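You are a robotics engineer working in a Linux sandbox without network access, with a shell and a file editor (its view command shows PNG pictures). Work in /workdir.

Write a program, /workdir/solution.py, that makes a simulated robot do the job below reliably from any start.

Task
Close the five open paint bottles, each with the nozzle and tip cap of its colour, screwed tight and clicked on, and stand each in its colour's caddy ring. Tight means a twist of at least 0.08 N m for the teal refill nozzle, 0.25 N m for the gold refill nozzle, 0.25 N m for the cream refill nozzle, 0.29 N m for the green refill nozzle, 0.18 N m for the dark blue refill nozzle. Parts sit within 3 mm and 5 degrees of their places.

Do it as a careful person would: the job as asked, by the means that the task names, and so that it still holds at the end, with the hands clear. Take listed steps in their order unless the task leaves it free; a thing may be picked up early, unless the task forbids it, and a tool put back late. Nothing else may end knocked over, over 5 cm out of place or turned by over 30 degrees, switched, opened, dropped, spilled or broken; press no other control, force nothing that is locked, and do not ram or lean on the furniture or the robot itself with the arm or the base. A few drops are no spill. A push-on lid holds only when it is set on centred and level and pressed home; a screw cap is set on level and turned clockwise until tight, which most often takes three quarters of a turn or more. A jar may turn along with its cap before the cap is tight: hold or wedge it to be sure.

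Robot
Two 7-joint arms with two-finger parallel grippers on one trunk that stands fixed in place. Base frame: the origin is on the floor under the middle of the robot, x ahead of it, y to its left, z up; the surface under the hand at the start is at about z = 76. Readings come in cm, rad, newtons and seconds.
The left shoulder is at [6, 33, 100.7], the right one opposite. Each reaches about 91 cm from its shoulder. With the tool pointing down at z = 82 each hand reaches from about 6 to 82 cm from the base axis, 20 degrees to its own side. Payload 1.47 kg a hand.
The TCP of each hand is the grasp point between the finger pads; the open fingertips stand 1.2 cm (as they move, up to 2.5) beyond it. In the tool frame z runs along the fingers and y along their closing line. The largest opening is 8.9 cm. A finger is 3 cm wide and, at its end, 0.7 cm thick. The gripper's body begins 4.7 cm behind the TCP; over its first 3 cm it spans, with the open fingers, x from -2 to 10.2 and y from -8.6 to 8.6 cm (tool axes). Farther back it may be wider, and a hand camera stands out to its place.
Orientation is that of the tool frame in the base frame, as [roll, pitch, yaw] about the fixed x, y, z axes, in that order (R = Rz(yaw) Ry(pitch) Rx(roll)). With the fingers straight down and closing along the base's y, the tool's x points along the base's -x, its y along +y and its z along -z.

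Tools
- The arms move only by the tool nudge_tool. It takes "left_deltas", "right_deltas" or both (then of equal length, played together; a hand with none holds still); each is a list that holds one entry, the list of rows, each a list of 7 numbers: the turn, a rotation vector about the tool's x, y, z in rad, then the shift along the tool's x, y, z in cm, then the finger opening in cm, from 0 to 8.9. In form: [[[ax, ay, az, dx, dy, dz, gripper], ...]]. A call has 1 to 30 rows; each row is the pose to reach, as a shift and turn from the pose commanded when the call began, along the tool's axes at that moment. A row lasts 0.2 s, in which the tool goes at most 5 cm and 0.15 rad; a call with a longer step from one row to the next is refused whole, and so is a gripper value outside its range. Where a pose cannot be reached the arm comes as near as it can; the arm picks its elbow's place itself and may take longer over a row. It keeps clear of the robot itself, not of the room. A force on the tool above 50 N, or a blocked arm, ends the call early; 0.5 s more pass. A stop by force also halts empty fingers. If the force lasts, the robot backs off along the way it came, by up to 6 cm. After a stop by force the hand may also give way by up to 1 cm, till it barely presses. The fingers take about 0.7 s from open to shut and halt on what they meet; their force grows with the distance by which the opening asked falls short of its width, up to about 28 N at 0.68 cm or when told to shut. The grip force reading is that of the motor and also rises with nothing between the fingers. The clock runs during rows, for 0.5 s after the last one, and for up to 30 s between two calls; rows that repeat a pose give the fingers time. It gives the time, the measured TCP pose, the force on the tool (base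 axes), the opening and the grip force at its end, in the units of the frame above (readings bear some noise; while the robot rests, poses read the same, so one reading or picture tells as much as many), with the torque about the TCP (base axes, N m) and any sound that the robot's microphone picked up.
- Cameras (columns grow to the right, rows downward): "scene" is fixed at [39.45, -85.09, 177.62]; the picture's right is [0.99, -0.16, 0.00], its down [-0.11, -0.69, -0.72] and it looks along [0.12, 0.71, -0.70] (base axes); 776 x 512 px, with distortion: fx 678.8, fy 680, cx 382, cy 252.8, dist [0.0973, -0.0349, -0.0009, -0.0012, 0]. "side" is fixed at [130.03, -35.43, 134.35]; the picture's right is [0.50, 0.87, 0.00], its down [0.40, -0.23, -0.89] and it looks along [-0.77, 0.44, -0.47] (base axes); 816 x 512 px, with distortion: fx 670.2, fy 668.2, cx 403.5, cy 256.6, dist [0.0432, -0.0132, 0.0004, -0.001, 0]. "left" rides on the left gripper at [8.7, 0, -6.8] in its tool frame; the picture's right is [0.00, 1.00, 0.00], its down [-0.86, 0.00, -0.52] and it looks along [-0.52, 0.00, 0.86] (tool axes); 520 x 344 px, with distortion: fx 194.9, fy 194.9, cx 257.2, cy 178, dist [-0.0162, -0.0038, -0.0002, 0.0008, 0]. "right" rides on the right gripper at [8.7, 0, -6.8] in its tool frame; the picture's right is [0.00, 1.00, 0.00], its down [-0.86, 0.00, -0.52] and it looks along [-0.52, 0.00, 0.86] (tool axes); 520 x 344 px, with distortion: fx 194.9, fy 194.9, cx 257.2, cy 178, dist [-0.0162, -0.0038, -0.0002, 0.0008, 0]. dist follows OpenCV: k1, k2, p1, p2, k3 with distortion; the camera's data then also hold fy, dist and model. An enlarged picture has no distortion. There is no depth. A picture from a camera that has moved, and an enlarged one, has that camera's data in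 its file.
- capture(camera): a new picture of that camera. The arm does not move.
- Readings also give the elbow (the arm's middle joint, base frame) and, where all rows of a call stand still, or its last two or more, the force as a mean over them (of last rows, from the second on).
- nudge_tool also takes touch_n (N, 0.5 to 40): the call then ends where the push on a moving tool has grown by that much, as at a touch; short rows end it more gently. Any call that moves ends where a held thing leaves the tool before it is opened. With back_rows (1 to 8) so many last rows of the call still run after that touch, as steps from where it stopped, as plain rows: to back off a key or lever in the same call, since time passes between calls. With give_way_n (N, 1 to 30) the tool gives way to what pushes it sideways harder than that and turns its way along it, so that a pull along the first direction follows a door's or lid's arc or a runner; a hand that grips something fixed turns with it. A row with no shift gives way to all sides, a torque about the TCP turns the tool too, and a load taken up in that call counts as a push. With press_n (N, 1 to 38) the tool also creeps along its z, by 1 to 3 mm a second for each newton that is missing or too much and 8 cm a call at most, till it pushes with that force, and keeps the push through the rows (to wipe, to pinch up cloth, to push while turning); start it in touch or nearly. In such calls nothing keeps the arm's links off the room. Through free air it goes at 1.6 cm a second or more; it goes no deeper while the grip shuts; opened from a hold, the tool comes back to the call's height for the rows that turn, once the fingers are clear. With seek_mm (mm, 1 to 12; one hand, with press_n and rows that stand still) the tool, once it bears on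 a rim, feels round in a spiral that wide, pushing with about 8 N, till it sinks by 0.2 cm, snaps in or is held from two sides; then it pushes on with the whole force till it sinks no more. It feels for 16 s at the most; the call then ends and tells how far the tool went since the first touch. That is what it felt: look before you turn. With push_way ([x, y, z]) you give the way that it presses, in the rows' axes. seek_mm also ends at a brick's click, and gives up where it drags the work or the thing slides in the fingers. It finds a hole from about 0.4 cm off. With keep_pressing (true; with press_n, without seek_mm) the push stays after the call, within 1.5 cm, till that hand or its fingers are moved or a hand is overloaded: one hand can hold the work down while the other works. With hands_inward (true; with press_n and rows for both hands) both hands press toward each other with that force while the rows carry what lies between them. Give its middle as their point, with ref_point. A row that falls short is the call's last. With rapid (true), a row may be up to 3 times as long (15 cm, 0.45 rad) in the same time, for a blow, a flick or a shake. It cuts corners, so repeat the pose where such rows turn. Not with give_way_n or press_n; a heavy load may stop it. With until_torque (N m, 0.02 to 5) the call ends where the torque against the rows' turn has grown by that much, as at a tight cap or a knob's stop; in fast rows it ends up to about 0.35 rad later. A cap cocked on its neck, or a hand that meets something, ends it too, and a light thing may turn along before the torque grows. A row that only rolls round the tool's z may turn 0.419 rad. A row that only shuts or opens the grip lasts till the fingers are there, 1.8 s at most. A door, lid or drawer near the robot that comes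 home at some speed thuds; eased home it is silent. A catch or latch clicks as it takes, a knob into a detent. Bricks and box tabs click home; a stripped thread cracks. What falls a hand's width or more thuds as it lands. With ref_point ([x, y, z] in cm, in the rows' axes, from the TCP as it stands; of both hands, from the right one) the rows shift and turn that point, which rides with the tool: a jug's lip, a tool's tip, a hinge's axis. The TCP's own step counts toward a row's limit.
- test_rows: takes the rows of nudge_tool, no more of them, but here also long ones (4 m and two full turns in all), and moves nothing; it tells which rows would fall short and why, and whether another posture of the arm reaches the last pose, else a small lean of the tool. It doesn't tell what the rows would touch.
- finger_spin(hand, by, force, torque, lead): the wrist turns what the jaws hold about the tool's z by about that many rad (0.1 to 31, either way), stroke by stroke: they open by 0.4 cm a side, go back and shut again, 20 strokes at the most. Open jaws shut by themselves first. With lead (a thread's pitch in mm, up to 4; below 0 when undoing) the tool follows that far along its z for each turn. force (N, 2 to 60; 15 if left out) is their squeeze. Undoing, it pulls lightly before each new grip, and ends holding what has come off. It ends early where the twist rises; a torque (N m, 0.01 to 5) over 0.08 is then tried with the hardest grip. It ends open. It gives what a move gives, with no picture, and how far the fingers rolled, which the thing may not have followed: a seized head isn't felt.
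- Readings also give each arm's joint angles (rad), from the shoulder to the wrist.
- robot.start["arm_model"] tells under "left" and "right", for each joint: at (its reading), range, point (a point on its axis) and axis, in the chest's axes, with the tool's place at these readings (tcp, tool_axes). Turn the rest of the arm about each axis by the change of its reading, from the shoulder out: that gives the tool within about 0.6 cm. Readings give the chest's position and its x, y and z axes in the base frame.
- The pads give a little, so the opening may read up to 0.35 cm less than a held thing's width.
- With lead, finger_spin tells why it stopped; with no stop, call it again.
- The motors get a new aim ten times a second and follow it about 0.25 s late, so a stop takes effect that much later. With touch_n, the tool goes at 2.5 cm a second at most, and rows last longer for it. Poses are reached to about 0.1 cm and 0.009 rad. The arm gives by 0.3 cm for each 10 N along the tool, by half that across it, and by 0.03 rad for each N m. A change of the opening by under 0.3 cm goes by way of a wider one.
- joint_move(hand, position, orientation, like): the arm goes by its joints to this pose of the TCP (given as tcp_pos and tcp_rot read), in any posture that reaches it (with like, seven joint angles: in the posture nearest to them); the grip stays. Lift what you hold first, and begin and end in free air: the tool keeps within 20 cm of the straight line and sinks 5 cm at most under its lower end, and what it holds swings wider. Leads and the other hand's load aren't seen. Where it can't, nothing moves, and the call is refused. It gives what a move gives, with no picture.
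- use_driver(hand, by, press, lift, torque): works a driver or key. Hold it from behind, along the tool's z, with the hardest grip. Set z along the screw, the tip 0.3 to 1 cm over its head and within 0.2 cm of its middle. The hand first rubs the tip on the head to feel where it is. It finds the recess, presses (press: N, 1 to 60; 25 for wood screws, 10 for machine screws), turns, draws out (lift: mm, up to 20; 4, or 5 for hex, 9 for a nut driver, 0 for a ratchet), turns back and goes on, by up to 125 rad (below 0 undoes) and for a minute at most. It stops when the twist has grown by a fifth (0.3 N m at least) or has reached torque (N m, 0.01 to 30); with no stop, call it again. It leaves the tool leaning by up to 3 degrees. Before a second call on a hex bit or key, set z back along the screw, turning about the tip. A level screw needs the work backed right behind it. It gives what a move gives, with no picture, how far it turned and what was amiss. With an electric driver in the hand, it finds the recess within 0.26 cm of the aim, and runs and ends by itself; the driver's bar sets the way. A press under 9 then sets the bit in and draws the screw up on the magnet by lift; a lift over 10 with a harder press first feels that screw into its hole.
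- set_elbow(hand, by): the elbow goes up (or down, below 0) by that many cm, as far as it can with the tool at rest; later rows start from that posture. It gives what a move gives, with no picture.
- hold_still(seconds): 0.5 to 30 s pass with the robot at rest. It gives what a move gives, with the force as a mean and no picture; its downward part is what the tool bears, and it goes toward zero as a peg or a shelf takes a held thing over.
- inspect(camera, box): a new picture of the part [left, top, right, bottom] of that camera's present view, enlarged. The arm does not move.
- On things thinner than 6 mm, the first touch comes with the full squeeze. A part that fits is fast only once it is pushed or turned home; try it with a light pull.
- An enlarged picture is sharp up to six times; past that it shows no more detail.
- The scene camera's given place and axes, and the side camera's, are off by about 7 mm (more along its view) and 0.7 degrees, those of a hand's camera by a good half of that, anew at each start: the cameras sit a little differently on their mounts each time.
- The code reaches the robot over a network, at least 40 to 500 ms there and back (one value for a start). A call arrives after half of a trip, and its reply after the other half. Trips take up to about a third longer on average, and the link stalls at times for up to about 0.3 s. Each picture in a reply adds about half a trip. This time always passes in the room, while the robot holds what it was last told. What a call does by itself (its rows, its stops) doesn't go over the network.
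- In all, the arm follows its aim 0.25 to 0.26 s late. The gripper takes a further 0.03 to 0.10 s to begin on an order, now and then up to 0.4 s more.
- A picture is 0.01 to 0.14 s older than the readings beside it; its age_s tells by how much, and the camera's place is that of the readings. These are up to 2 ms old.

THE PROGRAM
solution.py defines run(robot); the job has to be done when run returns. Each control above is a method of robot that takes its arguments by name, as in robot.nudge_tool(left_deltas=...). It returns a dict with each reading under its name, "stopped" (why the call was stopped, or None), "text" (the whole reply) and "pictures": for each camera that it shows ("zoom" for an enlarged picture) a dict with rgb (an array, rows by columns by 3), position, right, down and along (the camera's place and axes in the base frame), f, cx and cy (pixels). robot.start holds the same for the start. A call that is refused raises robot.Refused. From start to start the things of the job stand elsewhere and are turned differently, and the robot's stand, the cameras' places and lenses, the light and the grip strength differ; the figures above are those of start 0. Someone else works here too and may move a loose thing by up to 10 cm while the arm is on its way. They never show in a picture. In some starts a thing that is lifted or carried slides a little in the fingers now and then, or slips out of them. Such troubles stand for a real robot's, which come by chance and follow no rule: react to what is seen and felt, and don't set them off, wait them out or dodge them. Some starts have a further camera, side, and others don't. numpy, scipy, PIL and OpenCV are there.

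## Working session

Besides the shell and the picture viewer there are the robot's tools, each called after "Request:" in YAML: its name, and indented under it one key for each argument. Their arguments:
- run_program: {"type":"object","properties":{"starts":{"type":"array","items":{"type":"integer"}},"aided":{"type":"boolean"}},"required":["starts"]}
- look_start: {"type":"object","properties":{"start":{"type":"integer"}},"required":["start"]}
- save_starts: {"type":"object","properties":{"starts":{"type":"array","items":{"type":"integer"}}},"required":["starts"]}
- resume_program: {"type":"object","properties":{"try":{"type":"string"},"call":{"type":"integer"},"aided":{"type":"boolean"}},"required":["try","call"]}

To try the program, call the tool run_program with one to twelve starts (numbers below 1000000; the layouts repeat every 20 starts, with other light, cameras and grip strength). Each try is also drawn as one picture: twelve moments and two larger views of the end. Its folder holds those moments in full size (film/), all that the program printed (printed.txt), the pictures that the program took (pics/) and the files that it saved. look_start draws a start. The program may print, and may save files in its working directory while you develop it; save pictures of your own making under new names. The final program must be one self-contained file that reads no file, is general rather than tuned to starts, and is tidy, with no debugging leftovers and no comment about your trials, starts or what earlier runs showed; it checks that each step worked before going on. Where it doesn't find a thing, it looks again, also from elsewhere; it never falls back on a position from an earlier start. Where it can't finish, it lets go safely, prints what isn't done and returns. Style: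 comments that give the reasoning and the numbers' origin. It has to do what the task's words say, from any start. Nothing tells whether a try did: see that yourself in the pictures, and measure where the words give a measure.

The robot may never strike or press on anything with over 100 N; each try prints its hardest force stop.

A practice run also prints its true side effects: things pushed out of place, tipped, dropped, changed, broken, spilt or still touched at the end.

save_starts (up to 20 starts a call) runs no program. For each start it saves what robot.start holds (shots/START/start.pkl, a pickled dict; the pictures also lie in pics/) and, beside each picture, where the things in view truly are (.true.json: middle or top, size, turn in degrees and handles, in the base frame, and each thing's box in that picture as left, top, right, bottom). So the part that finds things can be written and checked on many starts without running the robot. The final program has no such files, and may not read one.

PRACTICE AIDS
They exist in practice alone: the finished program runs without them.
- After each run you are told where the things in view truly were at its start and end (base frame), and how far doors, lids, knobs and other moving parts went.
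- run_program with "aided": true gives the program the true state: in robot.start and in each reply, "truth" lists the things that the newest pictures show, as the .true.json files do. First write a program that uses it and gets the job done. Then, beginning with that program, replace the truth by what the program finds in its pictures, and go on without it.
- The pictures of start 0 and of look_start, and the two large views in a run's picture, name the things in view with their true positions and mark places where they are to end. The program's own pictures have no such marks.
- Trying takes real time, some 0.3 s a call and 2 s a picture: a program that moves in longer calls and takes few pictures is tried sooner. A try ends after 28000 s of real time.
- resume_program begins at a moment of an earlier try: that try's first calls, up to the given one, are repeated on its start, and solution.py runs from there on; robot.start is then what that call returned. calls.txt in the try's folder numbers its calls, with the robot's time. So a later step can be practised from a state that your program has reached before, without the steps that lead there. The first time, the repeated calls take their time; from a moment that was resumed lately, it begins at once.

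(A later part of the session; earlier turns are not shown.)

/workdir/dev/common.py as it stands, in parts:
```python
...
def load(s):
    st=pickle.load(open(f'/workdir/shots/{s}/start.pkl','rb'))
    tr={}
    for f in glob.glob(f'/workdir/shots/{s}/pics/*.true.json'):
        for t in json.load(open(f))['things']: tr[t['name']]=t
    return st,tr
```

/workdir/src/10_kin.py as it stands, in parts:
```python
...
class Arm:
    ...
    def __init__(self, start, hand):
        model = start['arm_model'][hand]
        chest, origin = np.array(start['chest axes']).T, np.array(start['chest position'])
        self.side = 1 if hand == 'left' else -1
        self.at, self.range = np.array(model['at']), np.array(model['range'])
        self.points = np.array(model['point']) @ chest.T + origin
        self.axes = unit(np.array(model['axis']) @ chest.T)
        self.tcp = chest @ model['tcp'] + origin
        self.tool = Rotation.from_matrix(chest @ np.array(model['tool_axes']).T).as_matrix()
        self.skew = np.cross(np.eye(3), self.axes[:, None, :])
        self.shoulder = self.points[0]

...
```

```bash
cd /workdir && cat src/40_find.py dev/env.py dev/data.py dev/common.py dev/s1.py dev/build.py
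```

```text
# ---------------------------------------------------------------- finding things

class Box:
    """An upright box, turned about the vertical."""

    def __init__(self, middle, yaw, length, width, bottom, top):
        self.middle, self.axes = np.r_[middle[:2], (bottom + top) / 2], rotation(UP * yaw)
        self.half, self.top = np.array([length, width, top - bottom]) / 2, top

    def distance(self, X):
        d = np.abs((X - self.middle) @ self.axes) - self.half
        return norm(np.maximum(d, 0)) + np.minimum(d.max(-1), 0)

    def inset(self, X):
        """How far inside the box's outline, seen from above, points are."""
        return (self.half[:2] - np.abs((X[..., :2] - self.middle[:2]) @ self.axes[:2, :2])).min(-1)

    def hides(self, eye, X):
        start, rays = (eye - self.middle) @ self.axes, (X - eye) @ self.axes + 1e-9
        one, two = (-self.half - start) / rays, (self.half - start) / rays
        return np.maximum(np.minimum(one, two).max(-1), 0) < np.minimum(np.maximum(one, two).min(-1), 1)


class TopView:
    """The table seen from above, made by averaging many pictures at some height. What is at that
    height comes out sharp and strong; what is higher or lower is smeared out by the parallax."""
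    CELL = .3

    def __init__(self, views):
        self.views, self.layers = views, {}
        self.x, self.y = np.arange(22, 96, self.CELL), np.arange(-69, 72, self.CELL)

    def grid(self, z):
        return np.stack(np.broadcast_arrays(self.x[:, None], self.y, z), -1)

    def average(self, z, measure):
        """The mean over the views of measure(view, tones), which gives a stack of images."""
        X, total = self.grid(z), 0
        count = np.zeros(X.shape[:2], np.float32)
        for view in self.views:
            coarse = X[::4, ::4]
            seen = view.shows(coarse.reshape(-1, 3)).reshape(coarse.shape[:2])
            if seen.any():
                rows, columns = (np.flatnonzero(seen.any(k)) * 4 for k in (1, 0))
                part = np.s_[rows[0]:rows[-1] + 1, columns[0]:columns[-1] + 1]
                uv = view.pixels(X[part])
                seen = np.kron(seen, np.ones((4, 4), bool))[part] & ((uv > 0) & (uv < view.size - 1)).all(-1)
                images = np.array(measure(view, tones(view.sample(uv))))
                total = np.zeros((len(images),) + count.shape, np.float32) if np.isscalar(total) else total
                total[(..., *part)] += seen * images
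                count[part] += seen
        return total / (count + .3)

    def layer(self, h):
        """For each colour, the mean likeness at h above the table."""
        if h not in self.layers:
            names = COLOURS + ('black',)
            means = self.average(TABLE + h, lambda view, tone: [likeness(c, tone - view.grey) for c in names])
            self.layers[h] = dict(zip(names, means))
        return self.layers[h]

    def blur(self, image, cm):
        return cv2.GaussianBlur(image, (0, 0), cm / self.CELL)

    def guesses(self, kind, colour, allowed):
        """Where the middle of such a thing might be, the likeliest places first."""
        if kind == 'bottle':
            low, mid, high = (self.layer(h)[colour] for h in (2.6, 5.1, 9))
            maps, inner, outer = [(low + mid + high) / 3, low - high], 1.8, 6
        elif kind == 'nozzle':
            maps = [np.sqrt(self.blur(self.layer(h)[colour], .7) * self.blur(self.layer(h)['black'], .7))
                    for h in (1.8, 1.)]
            inner, outer = .4, 2.5
        else:
            maps, inner, outer = [self.layer(h)[colour] for h in (1.8, 1., 3.3)], .3, 1.2
        score = np.max([self.blur(image, inner) - self.blur(image, outer) for image in maps], 0)
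        top = np.argwhere((score == ndimage.maximum_filter(score, int(5 * inner / self.CELL))) & (score > .02))
        top = top[np.argsort(-score[tuple(top.T)])][:300]
        places = np.c_[self.x[top[:, 0]], self.y[top[:, 1]], np.full(len(top), TABLE + 1.5)]
        return places[allowed(places)]

    def rings(self):
        """The caddy's row of rings, at the place and direction where all five rims show best."""
        r = self.CELL * np.hypot(*np.mgrid[-15:16, -15:16])
        rim, round_it = np.abs(r - 2.55) < .25, np.abs(r - 3.7) < .5
        kernel = np.float32(rim / rim.sum() - .5 * round_it / round_it.sum())
        maps = [self.blur(cv2.filter2D(self.layer(5.1)[colour], -1, kernel), .3) for colour in COLOURS]
        best = []
        for yaw in np.radians(np.arange(0, 360, 2.)):
            step = heading(yaw)[:2] * RING_PITCH / self.CELL
            score = sum(np.roll(m, np.int32(np.round((2 - k) * step)), (0, 1)) for k, m in enumerate(maps))
            best.append((score.max(), yaw, *np.unravel_index(score.argmax(), score.shape)))
        _, yaw, i, j = max(best)
        middle = np.array([self.x[i], self.y[j], TABLE + MAT + CADDY_BASE])
        return [Thing('ring', colour, middle + (k - 2) * RING_PITCH * heading(yaw))
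                for k, colour in enumerate(COLOURS)]

    def slab(self, mask, top):
        """The box round the largest patch of a mask, or None."""
        labels, count = ndimage.label(ndimage.binary_opening(mask, np.ones((5, 5))))
        if not count:
            return None
        cells = np.argwhere(labels == 1 + np.bincount(labels.ravel())[1:].argmax())
        (i, j), size, angle = cv2.minAreaRect(np.float32(cells))
        return Box([self.x[0] + i * self.CELL, self.y[0] + j * self.CELL], np.radians(angle + 90 * (size[1] > size[0])),
                   *(self.CELL * (np.sort(size)[::-1] + 1)), TABLE - 1, top)

    def mat(self):
        """The mat is the large patch that is bluer than the table, by about 0.15 in log blue/red."""
        def measure(view, tone):
            grey = (np.abs(tone - view.grey) < [.15, .2, .7]).all(-1)
            return [grey, grey * (tone[..., 1] - tone[..., 0])]
        share, blue = self.average(TABLE + MAT, measure)
        blue = self.blur(blue, .3) / (self.blur(share, .3) + .01)
        plain = (share > .5) & (self.grid(0.)[..., 0] < 80)
        low, high = np.percentile(blue[plain], [25, 85])
        return self.slab(plain & (blue > (low + high) / 2), TABLE + MAT)

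    def strip(self, free):
        """The wooden peg strip: the largest patch of wood among the grid cells that `free` allows."""
        def measure(view, tone):
            red, blue, _ = np.moveaxis(tone - view.grey, -1, 0)
            return [(red > .12) & (blue < -.12)]
        z = TABLE + MAT + STRIP
        return self.slab((self.average(z, measure)[0] > .55) & free(self.grid(z)), z)


# Thicknesses and spacings in cm, measured in the pictures.
MAT, STRIP, CADDY_BASE, RING_PITCH = .8, .8, 1.2, 6.


def stereo(views):
    """Points on edges and texture, from three wide views a few cm apart (a plane sweep)."""
    def detail(view):
        light = np.log(np.float32(view.rgb[:240]).mean(-1) + 10)
        return cv2.GaussianBlur(light, (0, 0), .7) - cv2.GaussianBlur(light, (0, 0), 3)

    def lens(view):
        return np.array([[view.f, 0, view.centre[0]], [0, view.f, view.centre[1]], [0, 0, 1]])

    first, (eye, axes), (own, *others) = views[0], views[0].camera(), map(detail, views)
    v, u = np.nonzero(cv2.Canny(np.uint8(np.clip(128 + 300 * own, 0, 255)), 25, 50))
    # Inverse depths from 110 to 11 cm, in steps of about half a pixel of parallax.
    nearness = np.arange(1 / 110, 1 / 11, 1 / 1100)
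    cost = np.zeros((len(nearness), len(u)), np.float32)
    for view, other in zip(views[1:], others):
        origin, frame = view.camera()
        for k, near in enumerate(nearness):
            H = lens(view) @ frame.T @ (axes + near * np.outer(eye - origin, UP)) @ np.linalg.inv(lens(first))
            moved = cv2.warpPerspective(other, H, own.shape[::-1], flags=cv2.INTER_LINEAR | cv2.WARP_INVERSE_MAP)
            cost[k] += cv2.blur((moved - own) ** 2, (7, 7))[v, u]
    k, n = np.clip(cost.argmin(0), 1, len(cost) - 2), np.arange(len(u))
    before, best, after = cost[k - 1, n], cost[k, n], cost[k + 1, n]
    rival = np.where(np.abs(np.arange(len(cost))[:, None] - k) > 4, cost, np.inf).min(0)
    near = nearness[k] + np.clip(.5 * (before - after) / (before + after - 2 * best + 1e-9), -1, 1) / 1100
    X = eye + np.c_[(np.c_[u, v] - first.centre) / first.f, np.ones(len(u))] / near[:, None] @ axes.T
    X = X[(best < .35 * rival) & (best < .5 * cv2.blur(own ** 2, (7, 7))[v, u]) & (X[:, 2] > TABLE + 2.5)]
    return X[np.all([view.shows(X) for view in views], 0)]


def find_board(points, views):
    """The raised board behind the mat: its front is the longest straight edge 7 to 11 cm up."""
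    X = points[np.abs(points[:, 2] - TABLE - 9) < 2]
    cells = np.unique(np.round(X[:, :2] * 2), axis=0) / 2
    lines = []
    for yaw in np.radians(np.arange(-30, 30, .5)):
        counts, edges = np.histogram(cells @ heading(yaw)[:2], np.arange(20, 110, .5))
        counts = np.convolve(counts, [1, 1, 1], 'same')
        lines.append((counts.max(), yaw, edges[counts.argmax()] + .25))
    count, yaw, depth = max(lines)
    if count < 100:
        return None
    X = X[np.abs(X @ heading(yaw) - depth) < 1]
    along = heading(yaw + np.pi / 2)
    ends, top = np.percentile(X @ along, [.5, 99.5]), np.median(X[:, 2])
    # Stereo is good to 1 cm. The views from all round sharpen that: near each end, look for the line
    # where the lit top meets the darker front in all of them.
    dx, dz = np.meshgrid(np.arange(-1.5, 1.5, .1), np.arange(-1.5, 1.5, .1))
    found = []
    for part in (.25, .75):
        middle = heading(yaw) * depth + along * (ends[0] + part * np.ptp(ends)) + UP * top
        lines = middle + dx[..., None] * heading(yaw) + dz[..., None] * UP
        lines = lines.reshape(-1, 1, 3) + np.linspace(-10, 10, 15)[:, None] * along
        score = np.zeros(len(lines))
        for view in views:
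            seen = view.shows(lines[len(lines) // 2])
            lit, dark = (tones(view.sample(view.pixels(lines + s * (heading(yaw) + UP))))[..., 2] for s in (.15, -.15))
            score += np.clip(lit - dark, 0, .25) @ seen
        found.append(lines[score.argmax()].mean(0))
    yaw = np.arctan2(found[0][0] - found[1][0], found[1][1] - found[0][1])
    front = np.mean(found, 0)
    # It is some 30 cm deep and 3.3 cm thick.
    return Box(front + 15 * heading(yaw), yaw, 30, np.ptp(ends) + 1, front[2] - 3.3, front[2])
import sys,glob,time; sys.path.insert(0,'/workdir/dev')
from data import *; from tile import tile
for _f in sorted(glob.glob('/workdir/src/*.py')): exec(compile(open(_f).read(),_f,'exec'))
np.set_printoptions(precision=2,suppress=True,linewidth=170)
COL=['teal','gold','cream','green','dark blue']
TN={'bottle':' refill bottle','nozzle':' refill nozzle','cap':' tip cap'}
def mkviews(s,zoom=True):
    P,tr=survey(s); st=load(s%20)[0]; arms={h:Arm(st,h) for h in HANDS}; mounts={h:PoseError([.4,.4,.6],.007) for h in HANDS}; V=[]; ST={}; WL=[]
    for p in P:
        if zoom is not None and p['zoom']!=zoom: continue
        r=p['state']; tools={h:(np.array(r[h+'_tcp_pos']),Rotation.from_euler('xyz',r[h+'_tcp_rot']).as_matrix()) for h in HANDS}
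        body=np.concatenate([np.r_[carried(gripper_balls(r[h+'_finger_gap']),*tools[h]),arm_balls(arms[h],r[h+'_joint angles'])] for h in HANDS])
        V.append(View(p,p['hand'],mounts[p['hand']],ST.setdefault(tuple(p['position']),PoseError([.06]*3,.0012)),tools,body,WL)); V[-1].zoom=p['zoom']
    return V,mounts,tr
def draw(view,things,z=3,crop=None,others=np.zeros((0,4)),balls=False):
    im=cv2.resize(view.rgb,None,fx=z,fy=z,interpolation=cv2.INTER_CUBIC); eye=view.camera()[0]
    if balls:
        for b in view.body:
            d=(b[:3]-eye)@view.camera()[1][:,2]
            if d>b[3]+.5:
                uv=(view.pixels(b[:3])+.5)*z
                if np.abs(uv).max()<5000: cv2.circle(im,tuple(np.int32(uv).tolist()),int(b[3]*view.f/d*z),(0,255,255),1)
    for t in things:
        t=view.place(t)[0]; X,a,b=t.contour(eye); ok=view.shows(X+.05*a,others)
        for x,o,bb in zip((view.pixels(X)+.5)*z,ok,b):
            if np.abs(x).max()<5000: cv2.circle(im,tuple(np.int32(x).tolist()),1,((255,0,255) if bb else (255,0,0)) if o else (0,0,255),-1)
    if crop:
        t=view.place(things[0])[0]; c=(view.pixels(t.middle)+.5)*z
        im=cv2.getRectSubPix(im,(crop,crop),tuple(map(float,c)))
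    return im
def truething(tr,c,k):
    t=tr[c+TN[k]]; return Thing(k,c,np.array(t['centre'])-UP*SHAPES[k].height/2),t['tilt']
import pickle,glob,cv2,numpy as np
from common import load
STARTS=sorted(int(f.split('start')[1].split('/')[0]) for f in glob.glob('/workdir/runs/*/survey.pkl'))
def survey(s):
    P=pickle.load(open(sorted(glob.glob(f'/workdir/runs/*_start{s}/survey.pkl'))[-1],'rb'))
    for p in P: p['rgb']=cv2.imdecode(p['rgb'],1)
    return P,load(s%20)[1]
import pickle, json, glob, os, numpy as np, cv2
from PIL import Image
def load(s):
    st=pickle.load(open(f'/workdir/shots/{s}/start.pkl','rb'))
    tr={}
    for f in glob.glob(f'/workdir/shots/{s}/pics/*.true.json'):
        for t in json.load(open(f))['things']: tr[t['name']]=t
    return st,tr
import pickle, time
# tcp x,y,z, yaw, lean, roll, stereo
STATIONS=[(27,34,111,0,15,0,1),(34,9,111,-5,40,0,1),(50,8,111,0,-4,-15,0),(62,9,111,0,12,35,0),(62,36,111,0,10,-25,1),(50,38,112,-80,35,0,0),(50,14,111,75,35,0,0)]
def run(robot):
    arms={h:Arm(robot.start,h) for h in HANDS}; r=robot.start; pics=[]; log=open('log.txt','w'); t0=time.time()
    def go(h,p,R):
        q,c=arms[h].postures(np.array(p,float),R); k=np.argmin(c)
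        r=robot.joint_move(hand=h,position=[float(x) for x in p],orientation=[float(x) for x in Rotation.from_matrix(R).as_euler('xyz')],like=[float(x) for x in q[k]])
        print(h,r['t'],np.round(c,2),np.round(q[k],2),r[h+'_joint angles'],np.round(r[h+'_tcp_pos']-np.array(p),2),r['stopped'],file=log)
        return r
    def park(h):
        s=arms[h].side; return go(h,[24,s*44,112],tool_axes(s*.3,0))
    def shot(h,r,box,zoom):
        z=robot.inspect(camera=h,box=box); p=z['pictures']['zoom']
        pics.append(dict(p,hand=h,zoom=zoom,state={k:v for k,v in r.items() if k.startswith(HANDS)}))
        pics[-1]['rgb']=cv2.imencode('.png',p['rgb'])[1]
    try:
        park('right')
        for h in HANDS:
            s=arms[h].side
            for x,y,z,yaw,lean,roll,stereo in STATIONS:
                R=tool_axes(np.radians(s*yaw),np.radians(lean),np.radians(s*roll))
                r=go(h,[x,s*y,z],R)
                for box in ([20,0,300,186],[220,0,500,186]): shot(h,r,box,True)
                if stereo:
                    shot(h,r,[0,0,520,344],False)
                    for d in ([3.5,0,0],[-3.5,3.5,0]):
                        r=robot.nudge_tool(**{h+'_deltas':[[[0,0,0,*map(float,np.array(d)@R),8.9]]*2]}); shot(h,r,[0,0,520,344],False)
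            park(h)
    except Exception as e: print(repr(e))
    print('real',time.time()-t0)
    pickle.dump(pics,open('survey.pkl','wb'))
import sys
def build(parts,out='/workdir/solution.py'):
    open(out,'w').write('\n\n'.join(open('/workdir/'+p).read().rstrip('\n')+'\n' for p in parts))
if __name__=='__main__': build(sys.argv[1:])
```

```bash
cd /workdir && cat dev/exp_base.py dev/e4.py; cat dev/tile.py; python - <<'E'
import sys; sys.path.insert(0,'dev')
from common import *
st,tr=load(0)
for k,v in tr.items(): print(k,{a:b for a,b in v.items() if a not in('name','box')})
E
```

```text
import numpy as np, pickle, time
from scipy.spatial.transform import Rotation as Rot
def rv(v): return Rot.from_rotvec(v).as_matrix()
def Rz(a): return rv([0,0,a])
LOG=open('log.txt','w')
D=np.diag([-1.,1,-1])
def proj(p,X):
    d=np.array(X)-p['position']; z=d@p['along']
    return p['cx']+p['f']*(d@p['right'])/z, p['cy']+p['f']*(d@p['down'])/z
class B:
    def __init__(s,robot):
        s.robot=robot; s.r=robot.start; s.g={h:s.r[h+'_finger_gap'] for h in('left','right')}; s.log=[]; s.maxcalls=260; s.quiet=True; s.pics=[]
        s.cam={c:p for c,p in s.r['pictures'].items()}
    def pose(s,h): return np.array(s.r[h+'_tcp_pos'],float), Rot.from_euler('xyz',s.r[h+'_tcp_rot']).as_matrix()
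    def call(s,name,**k):
        if len(s.log)>s.maxcalls: raise RuntimeError('too many calls')
        r=getattr(s.robot,name)(**k)
        if 'out of reach' in r['text']: print([l for l in r['text'].split('\n') if 'out of reach' in l]); raise RuntimeError('reach')
        if 'left_tcp_pos' in r: s.r=r
        s.log.append((name,k,{a:b for a,b in r.items() if a!='pictures'}))
        return r
    def show(s,h,tag=''):
        r=s.r; print(tag,h,'t',r['t'],r[h+'_tcp_pos'],r[h+'_tcp_rot'],'F',r[h+'_contact_force'],'T',r[h+'_torque'],'gap',r[h+'_finger_gap'],r[h+'_grasp_force'],'q7',r[h+'_joint angles'][6],(r['stopped'] or '')[:70],[l for l in r['text'].split('\n') if not l.startswith(('left','right','chest','t:','stopped'))],file=LOG)
    def rows(s,h,P,R,g,step=4,ang=.14):
        p,R0=s.pose(h)
        d=R0.T@(np.array(P)-p); w=Rot.from_matrix(R0.T@R).as_rotvec()
        n=int(max(np.linalg.norm(d)/step,np.linalg.norm(w)/ang))+1
        return [list(map(float,[*(w*i/n),*(d*i/n),g])) for i in range(1,n+1)]
    def move(s,h,P,R=None,g=None,step=4,hold=0,**k):
        if g is not None: s.g[h]=min(g,8.9)
        if R is None: R=s.pose(h)[1]
        rows=s.rows(h,P,R,s.g[h],step)
        if len(rows)>30:
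            s.call('nudge_tool',**{h+'_deltas':[rows[:30]]},**k); return s.move(h,P,R,g,step,hold,**k)
        rows=(rows+[rows[-1]]*hold)[:30]
        r=s.call('nudge_tool',**{h+'_deltas':[rows]},**k)
        p,R1=s.pose(h); s.err=p-P
        if not s.quiet: s.show(h,'err %s %.4f'%(np.round(p-P,2),np.linalg.norm(Rot.from_matrix(R1.T@R).as_rotvec())))
        return r
    def jm(s,h,P,R,like):
        q=Kin(s.robot.start,h).ik(np.array(P,float),R,like)
        r=s.call('joint_move',hand=h,position=list(map(float,P)),orientation=list(Rot.from_matrix(R).as_euler('xyz')),like=list(q)); s.show(h,'jm'); return r
    def grip(s,h,g):
        s.g[h]=g; r=s.call('nudge_tool',**{h+'_deltas':[[[0,0,0,0,0,0,g]]]}); s.show(h,'grip'); return r
    def shot(s,cam,X=None,w=60,tag=''):
        if X is None: r=s.call('capture',camera=cam); p=r['pictures'][cam]; s.cam[cam]=p
        else:
            p=s.cam[cam]
            if cam in('left','right'):
                t,R=s.pose(cam); p=dict(p,position=t+R@[8.7,0,-6.8],right=R[:,1],down=R@[-.8557,0,-.5174],along=R@[-.5174,0,.8557])
            u,v=proj(p,X); H,W=p['rgb'].shape[:2]; hh=w*H/W
            u=np.clip(u,w,W-w); v=np.clip(v,hh,H-hh)
            r=s.call('inspect',camera=cam,box=[int(u-w),int(v-hh),int(u+w),int(v+hh)]); p=r['pictures']['zoom']
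        s.pics.append(dict(p,cam=cam,tag=tag,left=s.pose('left'),right_pose=s.pose('right'),gap={h:s.r[h+'_finger_gap'] for h in s.g},truth=r.get('truth')))
        return p
    def save(s):
        LOG.flush(); pickle.dump((s.log,s.pics),open('log.pkl','wb'))
def P_(*a): print(*a,file=LOG)
def servo_test(b):
    rng=np.random.default_rng(0); Rr=Rz(2.5)@D
    b.jm('right',[50,-15,100],Rr,[.7,.1,-.4,1.8,0,1.2,.3])
    for mode in range(4):
      for k in range(4):
        P=np.array([50,-10,97])+rng.uniform(-5,5,3)*[1,1,.5]; b.move('right',P,Rr); out=[np.round(b.err,2)]
        for i in range(4):
            p,R=b.pose('right'); gain=[1,.6,1,.8][mode]; n=[1,1,4,3][mode]
            d=R.T@(P-p)*gain; w=Rot.from_matrix(R.T@Rr).as_rotvec()*gain*(mode!=3)
            b.call('nudge_tool',right_deltas=[[[*map(float,w*j/n),*map(float,d*j/n),8.9] for j in range(1,n+1)]]); out.append(np.round(b.pose('right')[0]-P,2))
        P_(mode,*out)
def profile_views(b,T):
    h='right'
    def look(X,yaw,el,dist,like,w,tag):
        R=under(np.radians(yaw),np.radians(el+31.16)); a=R@[-.5174,0,.8557]
        P=np.array(X)-a*dist-R@[8.7,0,-6.8]
        b.jm(h,P+[0,0,8],R,like); b.move(h,P,R); b.shot(h,X,w,tag); b.shot(h,tag=tag+'wide'); b.move(h,P+[0,0,8],R)
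    b.jm('left',[30,45,115],Rz(1.)@D,[0,-.3,.3,2,0,1.4,-1.5])
    lk=[.3,.4,.6,2.3,1.7,1.,.6]
    look([56.1,-18,78.9],-35,15,20,lk,44,'nozzle')
    look([53.9,-13.6,77.9],-10,15,22,lk,44,'cap')
    look([56,22.1,87],35,15,22,lk,44,'neck')
    look([56,22.1,83],35,15,27,lk,75,'bottle')
    look([72.5,4,80],10,25,24,lk,50,'ring')
    look([80,-10,82],-10,10,35,lk,150,'board')
def run(robot):
    b=B(robot); t0=time.time()
    T={t['name']:t for t in robot.start['truth']}
    cx=T['bottle caddy']['centre'][0]
    col={678:'green',701:'teal',673:'dark blue',694:'prof',622:'servo'}[round(cx*10)]
    def tr(cam=None):
        r=b.call('capture',camera=cam or 'right')
        for t in r['truth']:
            T[t['name']]=t
            if t['name'].startswith(col): P_('      ',[v for k,v in t.items() if k not in('box','size')])
    def mv(h,P,R=None,tol=.05,**k):
        b.move(h,P,R,**k)
        for i in range(4):
            if np.abs(b.err).max()<tol: break
            p,R0=b.pose(h); d=-R0.T@b.err*.8; w=Rot.from_matrix(R0.T@R).as_rotvec()*.8
            b.call('nudge_tool',**{h+'_deltas':[[[*map(float,w*j/2),*map(float,d*j/2),b.g[h]] for j in (1,2)]]}); b.err=b.pose(h)[0]-P
        P_('mv',i,np.round(b.err,2))
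    def roll(a,step,**k):
        n=int(np.ceil(abs(a)/step)); r=b.call('nudge_tool',right_deltas=[[[0,0,a*j/n,0,0,0,b.g['right']] for j in range(1,n+1)]],**k); b.show('right','roll %.2f'%a); return r
    try:
        if col=='servo': return servo_test(b)
        if col=='prof': return profile_views(b,T)
        c=np.array(T[col+' refill bottle']['centre']); foot=c-[0,0,6.1]
        n=np.array(T[col+' refill nozzle']['centre']); nf=n-[0,0,2.1]
        Rr=Rz(-1.2)@D
        b.jm('right',nf+[0,0,22],Rr,[.7,.1,-.4,1.8,0,1.2,-1.5])
        R=under(np.radians(10),np.radians(35)); P=foot+[0,0,4.4]-R[:,2]*1.0
        pre=P-R[:,2]*7
        b.jm('left',pre+[0,0,10],R,[.3,.4,.6,2.3,-1.7,1.,-.6])
        b.move('left',pre,R,g=7); mv('left',P,R); b.grip('left',0)
        b.move('right',nf+[0,0,12],Rr,g=4); mv('right',nf+[0,0,2.8],Rr); b.grip('right',0)
        b.move('right',nf+[0,0,18.5],Rr); tr()
        p,_=b.pose('right'); off=p-np.array(T[col+' refill nozzle']['centre']); off[2]=0
        foot=np.array(T[col+' refill bottle']['centre'])-[0,0,6.1]
        b.move('right',foot+[0,0,18.5],Rr); Rr=Rz(np.pi-.3+[0,0,0][0]-.0)@D if 0 else Rr
        q7=b.r['right_joint angles'][6]; roll(-2.4-q7,.3); Rr=b.pose('right')[1]; Rr=Rz(np.arctan2(-Rr[1,0],-Rr[0,0]))@D
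        tr(); p,_=b.pose('right'); off=p-np.array(T[col+' refill nozzle']['centre']); off[2]=0
        mv('right',foot+off+[0,0,12.2+2.8+.3],Rr); tr()
        r=b.move('right',foot+off+[0,0,13.6],Rr,step=.1,touch_n=3); b.show('right','touch'); tr()
        for s_ in range(3):
            r=roll(5.0,.25,press_n=4,until_torque=.06); tr()
            if r['stopped']: break
            b.grip('right',3.6); roll(-5.0,.4); b.grip('right',0)
        if b.r['right_joint angles'][6]>1.: b.grip('right',3.6); roll(-2.0,.4); b.grip('right',0)
        for i in range(14 if col!='green' else 7):
            roll(.1,.05)
        b.call('hold_still',seconds=1); b.show('right','still'); tr()
        b.grip('right',4); b.move('right',foot+[0,0,22],None); tr()
        # cap
        n=np.array(T[col+' tip cap']['centre']); nf=n-[0,0,1.1]
        Rr=Rz(2.5)@D
        b.move('right',nf+[0,0,24],None); b.jm('right',nf+[0,0,22],Rr,[.7,.1,-.4,1.8,0,1.2,1.])
        b.move('right',nf+[0,0,10],Rr,g=3); mv('right',nf+[0,0,3.0],Rr); b.grip('right',0)
        b.move('right',nf+[0,0,21],Rr); b.shot('right',b.pose('right')[0]+[0,0,-1.5],55,'heldz'); b.move('right',foot+[0,0,21],Rr); tr()
        p,_=b.pose('right'); off=p-np.array(T[col+' tip cap']['centre']); off[2]=0
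        foot=np.array(T[col+' refill nozzle']['centre'])*[1,1,0]+[0,0,76.8]
        mv('right',foot+off+[0,0,15.3+3+.3],Rr); b.shot('right',foot+[0,0,15],55,'caphover')
        r=b.move('right',foot+off+[0,0,15.5],Rr,step=.15,touch_n=2); b.show('right','touch'); tr()
        for i in range(10):
            r=b.call('nudge_tool',right_deltas=[[[0,0,0,0,0,.075,0],[0,0,0,0,0,.15,0]]]); b.show('right','push')
            if b.r['right_contact_force'][2]>32: break
        tr(); b.shot('right',foot+[0,0,15],55,'cappressed')
        for i in range(8):
            r=b.call('nudge_tool',right_deltas=[[[0,0,0,0,0,-.1,0],[0,0,0,0,0,-.2,0]]]); b.show('right','pull')
            if b.r['right_contact_force'][2]<-2: break
        b.grip('right',4); mv('right',foot+[0,0,11.1+2.6],Rr); b.shot('right',foot+[0,0,14],60,'collar'); b.grip('right',0); tr()
        b.grip('left',7); b.move('left',pre,R); b.move('left',pre+[-3,15,20],R)
        cd=T['bottle caddy']; a=np.radians(cd['yaw']); k={'teal':-2,'green':1,'dark blue':2}[col]
        ring=np.array(cd['centre'])+np.array([np.cos(a),np.sin(a),0])*k*5.85; ring[2]=77.6
        b.move('right',foot+[0,0,13.7+6],Rr); mv('right',ring+[0,0,13.7+4.2],Rr); tr(); b.shot('right',ring+[0,0,4],60,'ringhover')
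        r=b.move('right',ring+[0,0,13.],Rr,step=.3,touch_n=4); b.show('right','touch'); tr()
        b.grip('right',4); b.move('right',ring+[0,0,24],Rr); tr(); b.shot('right',ring+[0,0,8],120,'end')
    except Exception as e: print(repr(e))
    finally:
        print('real',time.time()-t0); b.save()
import sys, numpy as np
from PIL import Image, ImageDraw
def tile(files,out,cols=2,w=None,label=True):
    ims=[Image.open(f).convert('RGB') if isinstance(f,str) else Image.fromarray(f) for f in files]
    if w: ims=[i.resize((w,int(i.height*w/i.width)),Image.LANCZOS) for i in ims]
    W=max(i.width for i in ims); H=max(i.height for i in ims)
    o=Image.new('RGB',(W*cols,H*((len(ims)+cols-1)//cols)))
    for k,i in enumerate(ims):
        o.paste(i,(k%cols*W,k//cols*H))
        if label and isinstance(files[k],str): ImageDraw.Draw(o).text((k%cols*W+3,k//cols*H+3),files[k].split('/')[-1],fill=(255,0,0))
    o.save(out)
if __name__=='__main__':
    tile(sys.argv[4:],sys.argv[1],int(sys.argv[2]),int(sys.argv[3]) or None)
bottle caddy {'centre': [69.4, 15.6, 79.0], 'size': [31.0, 7.6, 4.4], 'yaw': 105.0, 'tilt': 0, 'foot_top_z': [76.8, 81.2]}
teal refill bottle {'centre': [56.0, 22.1, 82.9], 'size': [4.4, 4.4, 12.2], 'yaw': -92.0, 'tilt': 0, 'foot_top_z': [76.8, 89.0]}
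gold refill bottle {'centre': [64.5, 53.0, 82.9], 'size': [4.4, 4.4, 12.2], 'yaw': -89.0, 'tilt': 0, 'foot_top_z': [76.8, 89.0]}
cream refill bottle {'centre': [72.3, 37.0, 82.9], 'size': [4.4, 4.4, 12.2], 'yaw': 41.0, 'tilt': 0, 'foot_top_z': [76.8, 89.0]}
green refill bottle {'centre': [44.6, 27.9, 82.9], 'size': [4.4, 4.4, 12.2], 'yaw': 81.0, 'tilt': 0, 'foot_top_z': [76.8, 89.0]}
dark blue refill bottle {'centre': [43.5, 38.3, 82.9], 'size': [4.4, 4.4, 12.2], 'yaw': -29.0, 'tilt': 0, 'foot_top_z': [76.8, 89.0]}
teal refill nozzle {'centre': [42.0, 0.9, 78.9], 'size': [2.5, 2.5, 4.2], 'yaw': -135.0, 'tilt': 0, 'foot_top_z': [76.8, 81.0]}
teal tip cap {'centre': [46.2, -27.2, 77.1], 'size': [1.3, 1.3, 2.2], 'yaw': 78.0, 'tilt': 0, 'foot_top_z': [76.0, 78.2]}
gold refill nozzle {'centre': [65.9, -17.1, 78.9], 'size': [2.5, 2.5, 4.2], 'yaw': -105.0, 'tilt': 0, 'foot_top_z': [76.8, 81.0]}
gold tip cap {'centre': [53.9, -13.6, 77.9], 'size': [1.3, 1.3, 2.2], 'yaw': 42.0, 'tilt': 0, 'foot_top_z': [76.8, 79.0]}
cream refill nozzle {'centre': [72.1, -13.1, 78.9], 'size': [2.5, 2.5, 4.2], 'yaw': -113.0, 'tilt': 0, 'foot_top_z': [76.8, 81.0]}
cream tip cap {'centre': [42.8, -24.3, 77.1], 'size': [1.3, 1.3, 2.2], 'yaw': 93.0, 'tilt': 0, 'foot_top_z': [76.0, 78.2]}
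green refill nozzle {'centre': [56.1, -18.0, 78.9], 'size': [2.5, 2.5, 4.2], 'yaw': -137.0, 'tilt': 0, 'foot_top_z': [76.8, 81.0]}
green tip cap {'centre': [48.1, 21.7, 77.9], 'size': [1.3, 1.3, 2.2], 'yaw': -177.0, 'tilt': 0, 'foot_top_z': [76.8, 79.0]}
dark blue refill nozzle {'centre': [58.7, 13.7, 78.9], 'size': [2.5, 2.5, 4.2], 'yaw': 145.0, 'tilt': 0, 'foot_top_z': [76.8, 81.0]}
dark blue tip cap {'centre': [47.0, 1.2, 78.7], 'size': [1.3, 1.3, 2.2], 'yaw': -12.0, 'tilt': 0, 'foot_top_z': [77.6, 79.8]}
```

View /workdir/start0/pics/000_scene.png

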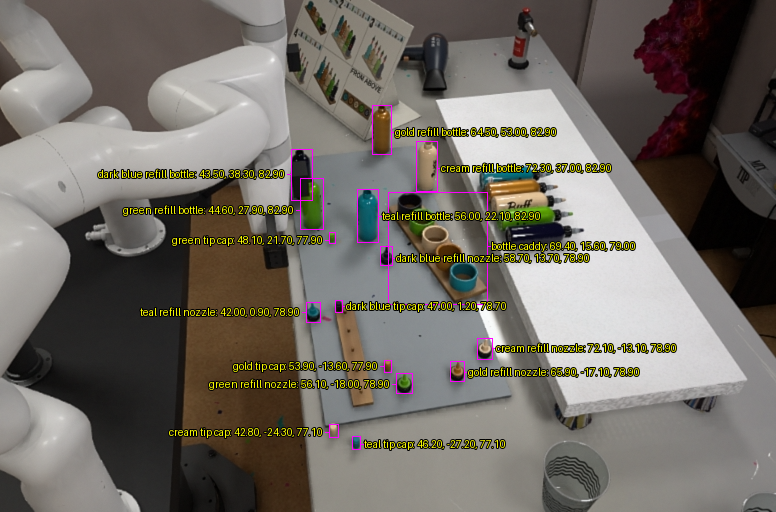

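```bash
cd /workdir && python - <<'E'
import sys; sys.path.insert(0,'dev')
from common import *
import numpy as np
# table heights in all layouts
print(sorted({t['foot_top_z'][0] for s in range(20) for t in load(s)[1].values()}))
st,tr=load(0); m=st['arm_model']['right']
print(np.round(m['range'],2)); print(np.round(m['point'],1), m['tcp']); print([k for k in st])
for s in range(20):
    st,tr=load(s)
    print(s,st['chest position'],np.round(st['chest axes'][0],3),[(k.replace(' refill','').replace(' tip',''),t['centre'],t['tilt']) for k,t in tr.items() if t['tilt']>2], len(tr))
E
```

```text
[74.5, 74.8, 75.1, 75.2, 75.3, 75.4, 75.6, 75.7, 75.8, 75.9, 76.0, 76.1, 76.8, 77.6]
[[-3.05  3.05]
 [-2.02  2.06]
 [-3.05  3.05]
 [-0.05  3.16]
 [-3.05  3.05]
 [-1.66  3.11]
 [-3.05  3.05]]
[[  6.  -33.    0. ]
 [  6.  -33.    0. ]
 [  0.5 -42.   27.3]
 [  4.4 -39.   29.1]
 [ 31.4 -17.3  34.8]
 [ 31.4 -17.3  34.8]
 [ 37.2 -12.4  25.1]] [37.15, -12.38, 10.16]
['stopped', 'text', 't', 'left_tcp_pos', 'left_tcp_rot', 'left_contact_force', 'left_torque', 'left_finger_gap', 'left_grasp_force', 'left_joint angles', 'left_elbow', 'right_tcp_pos', 'right_tcp_rot', 'right_contact_force', 'right_torque', 'right_finger_gap', 'right_grasp_force', 'right_joint angles', 'right_elbow', 'chest position', 'chest axes', 'pictures', 'arm_model']
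0 [-0.01, -0.01, 100.71] [ 1. -0.  0.] [] 16
1 [0.0, -0.01, 100.71] [1. 0. 0.] [('gold bottle', [65.0, 49.2, 78.2], 90)] 16
2 [0.01, -0.02, 100.7] [ 1. -0.  0.] [('dark blue bottle', [48.0, 58.4, 78.2], 90), ('gold nozzle', [75.7, -15.8, 76.9], 111)] 16
3 [-0.0, -0.0, 100.68] [ 1. -0.  0.] [('cream nozzle', [81.3, 3.5, 76.9], 111)] 16
4 [-0.01, 0.01, 100.72] [ 1. -0.  0.] [('cream bottle', [82.1, 26.6, 82.6], 11)] 16
5 [-0.01, 0.02, 100.7] [ 1. -0.  0.] [] 16
6 [-0.0, -0.01, 100.71] [ 1. -0.  0.] [('green bottle', [48.0, 39.8, 78.2], 90)] 16
7 [0.01, 0.01, 100.7] [ 1. -0.  0.] [('dark blue bottle', [48.9, 40.5, 78.2], 90)] 16
8 [0.01, 0.01, 100.7] [ 1. -0.  0.] [('gold nozzle', [62.3, -48.9, 76.9], 111)] 16
9 [-0.01, 0.01, 100.71] [ 1. -0.  0.] [] 16
10 [-0.01, 0.0, 100.71] [ 1. -0.  0.] [('dark blue cap', [59.3, -44.7, 76.6], 88)] 16
11 [-0.01, 0.0, 100.7] [ 1. -0.  0.] [] 16
12 [-0.01, 0.01, 100.71] [ 1. -0.  0.] [('cream nozzle', [76.8, -11.2, 76.9], 111)] 16
13 [-0.0, 0.0, 100.7] [ 1. -0.  0.] [('dark blue bottle', [49.2, 51.2, 78.2], 90), ('dark blue nozzle', [55.4, -38.1, 76.9], 111)] 16
14 [0.01, -0.01, 100.7] [ 1. -0.  0.] [('teal bottle', [49.5, 47.8, 78.2], 90), ('cream bottle', [68.7, 44.2, 78.2], 90), ('gold nozzle', [67.0, -43.6, 76.9], 111)] 16
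15 [-0.01, -0.01, 100.69] [ 1. -0.  0.] [('gold bottle', [76.9, 26.3, 82.6], 16), ('dark blue bottle', [51.1, 46.4, 78.2], 90)] 16
16 [-0.01, 0.01, 100.69] [ 1. -0.  0.] [('cream bottle', [66.9, 41.2, 82.6], 17)] 16
17 [0.0, 0.01, 100.71] [ 1. -0.  0.] [('cream nozzle', [70.7, -27.0, 78.4], 20)] 16
18 [0.01, 0.0, 100.7] [ 1. -0.  0.] [('gold bottle', [64.0, 57.1, 78.2], 90)] 16
19 [0.0, 0.0, 100.68] [ 1. -0.  0.] [] 16
```

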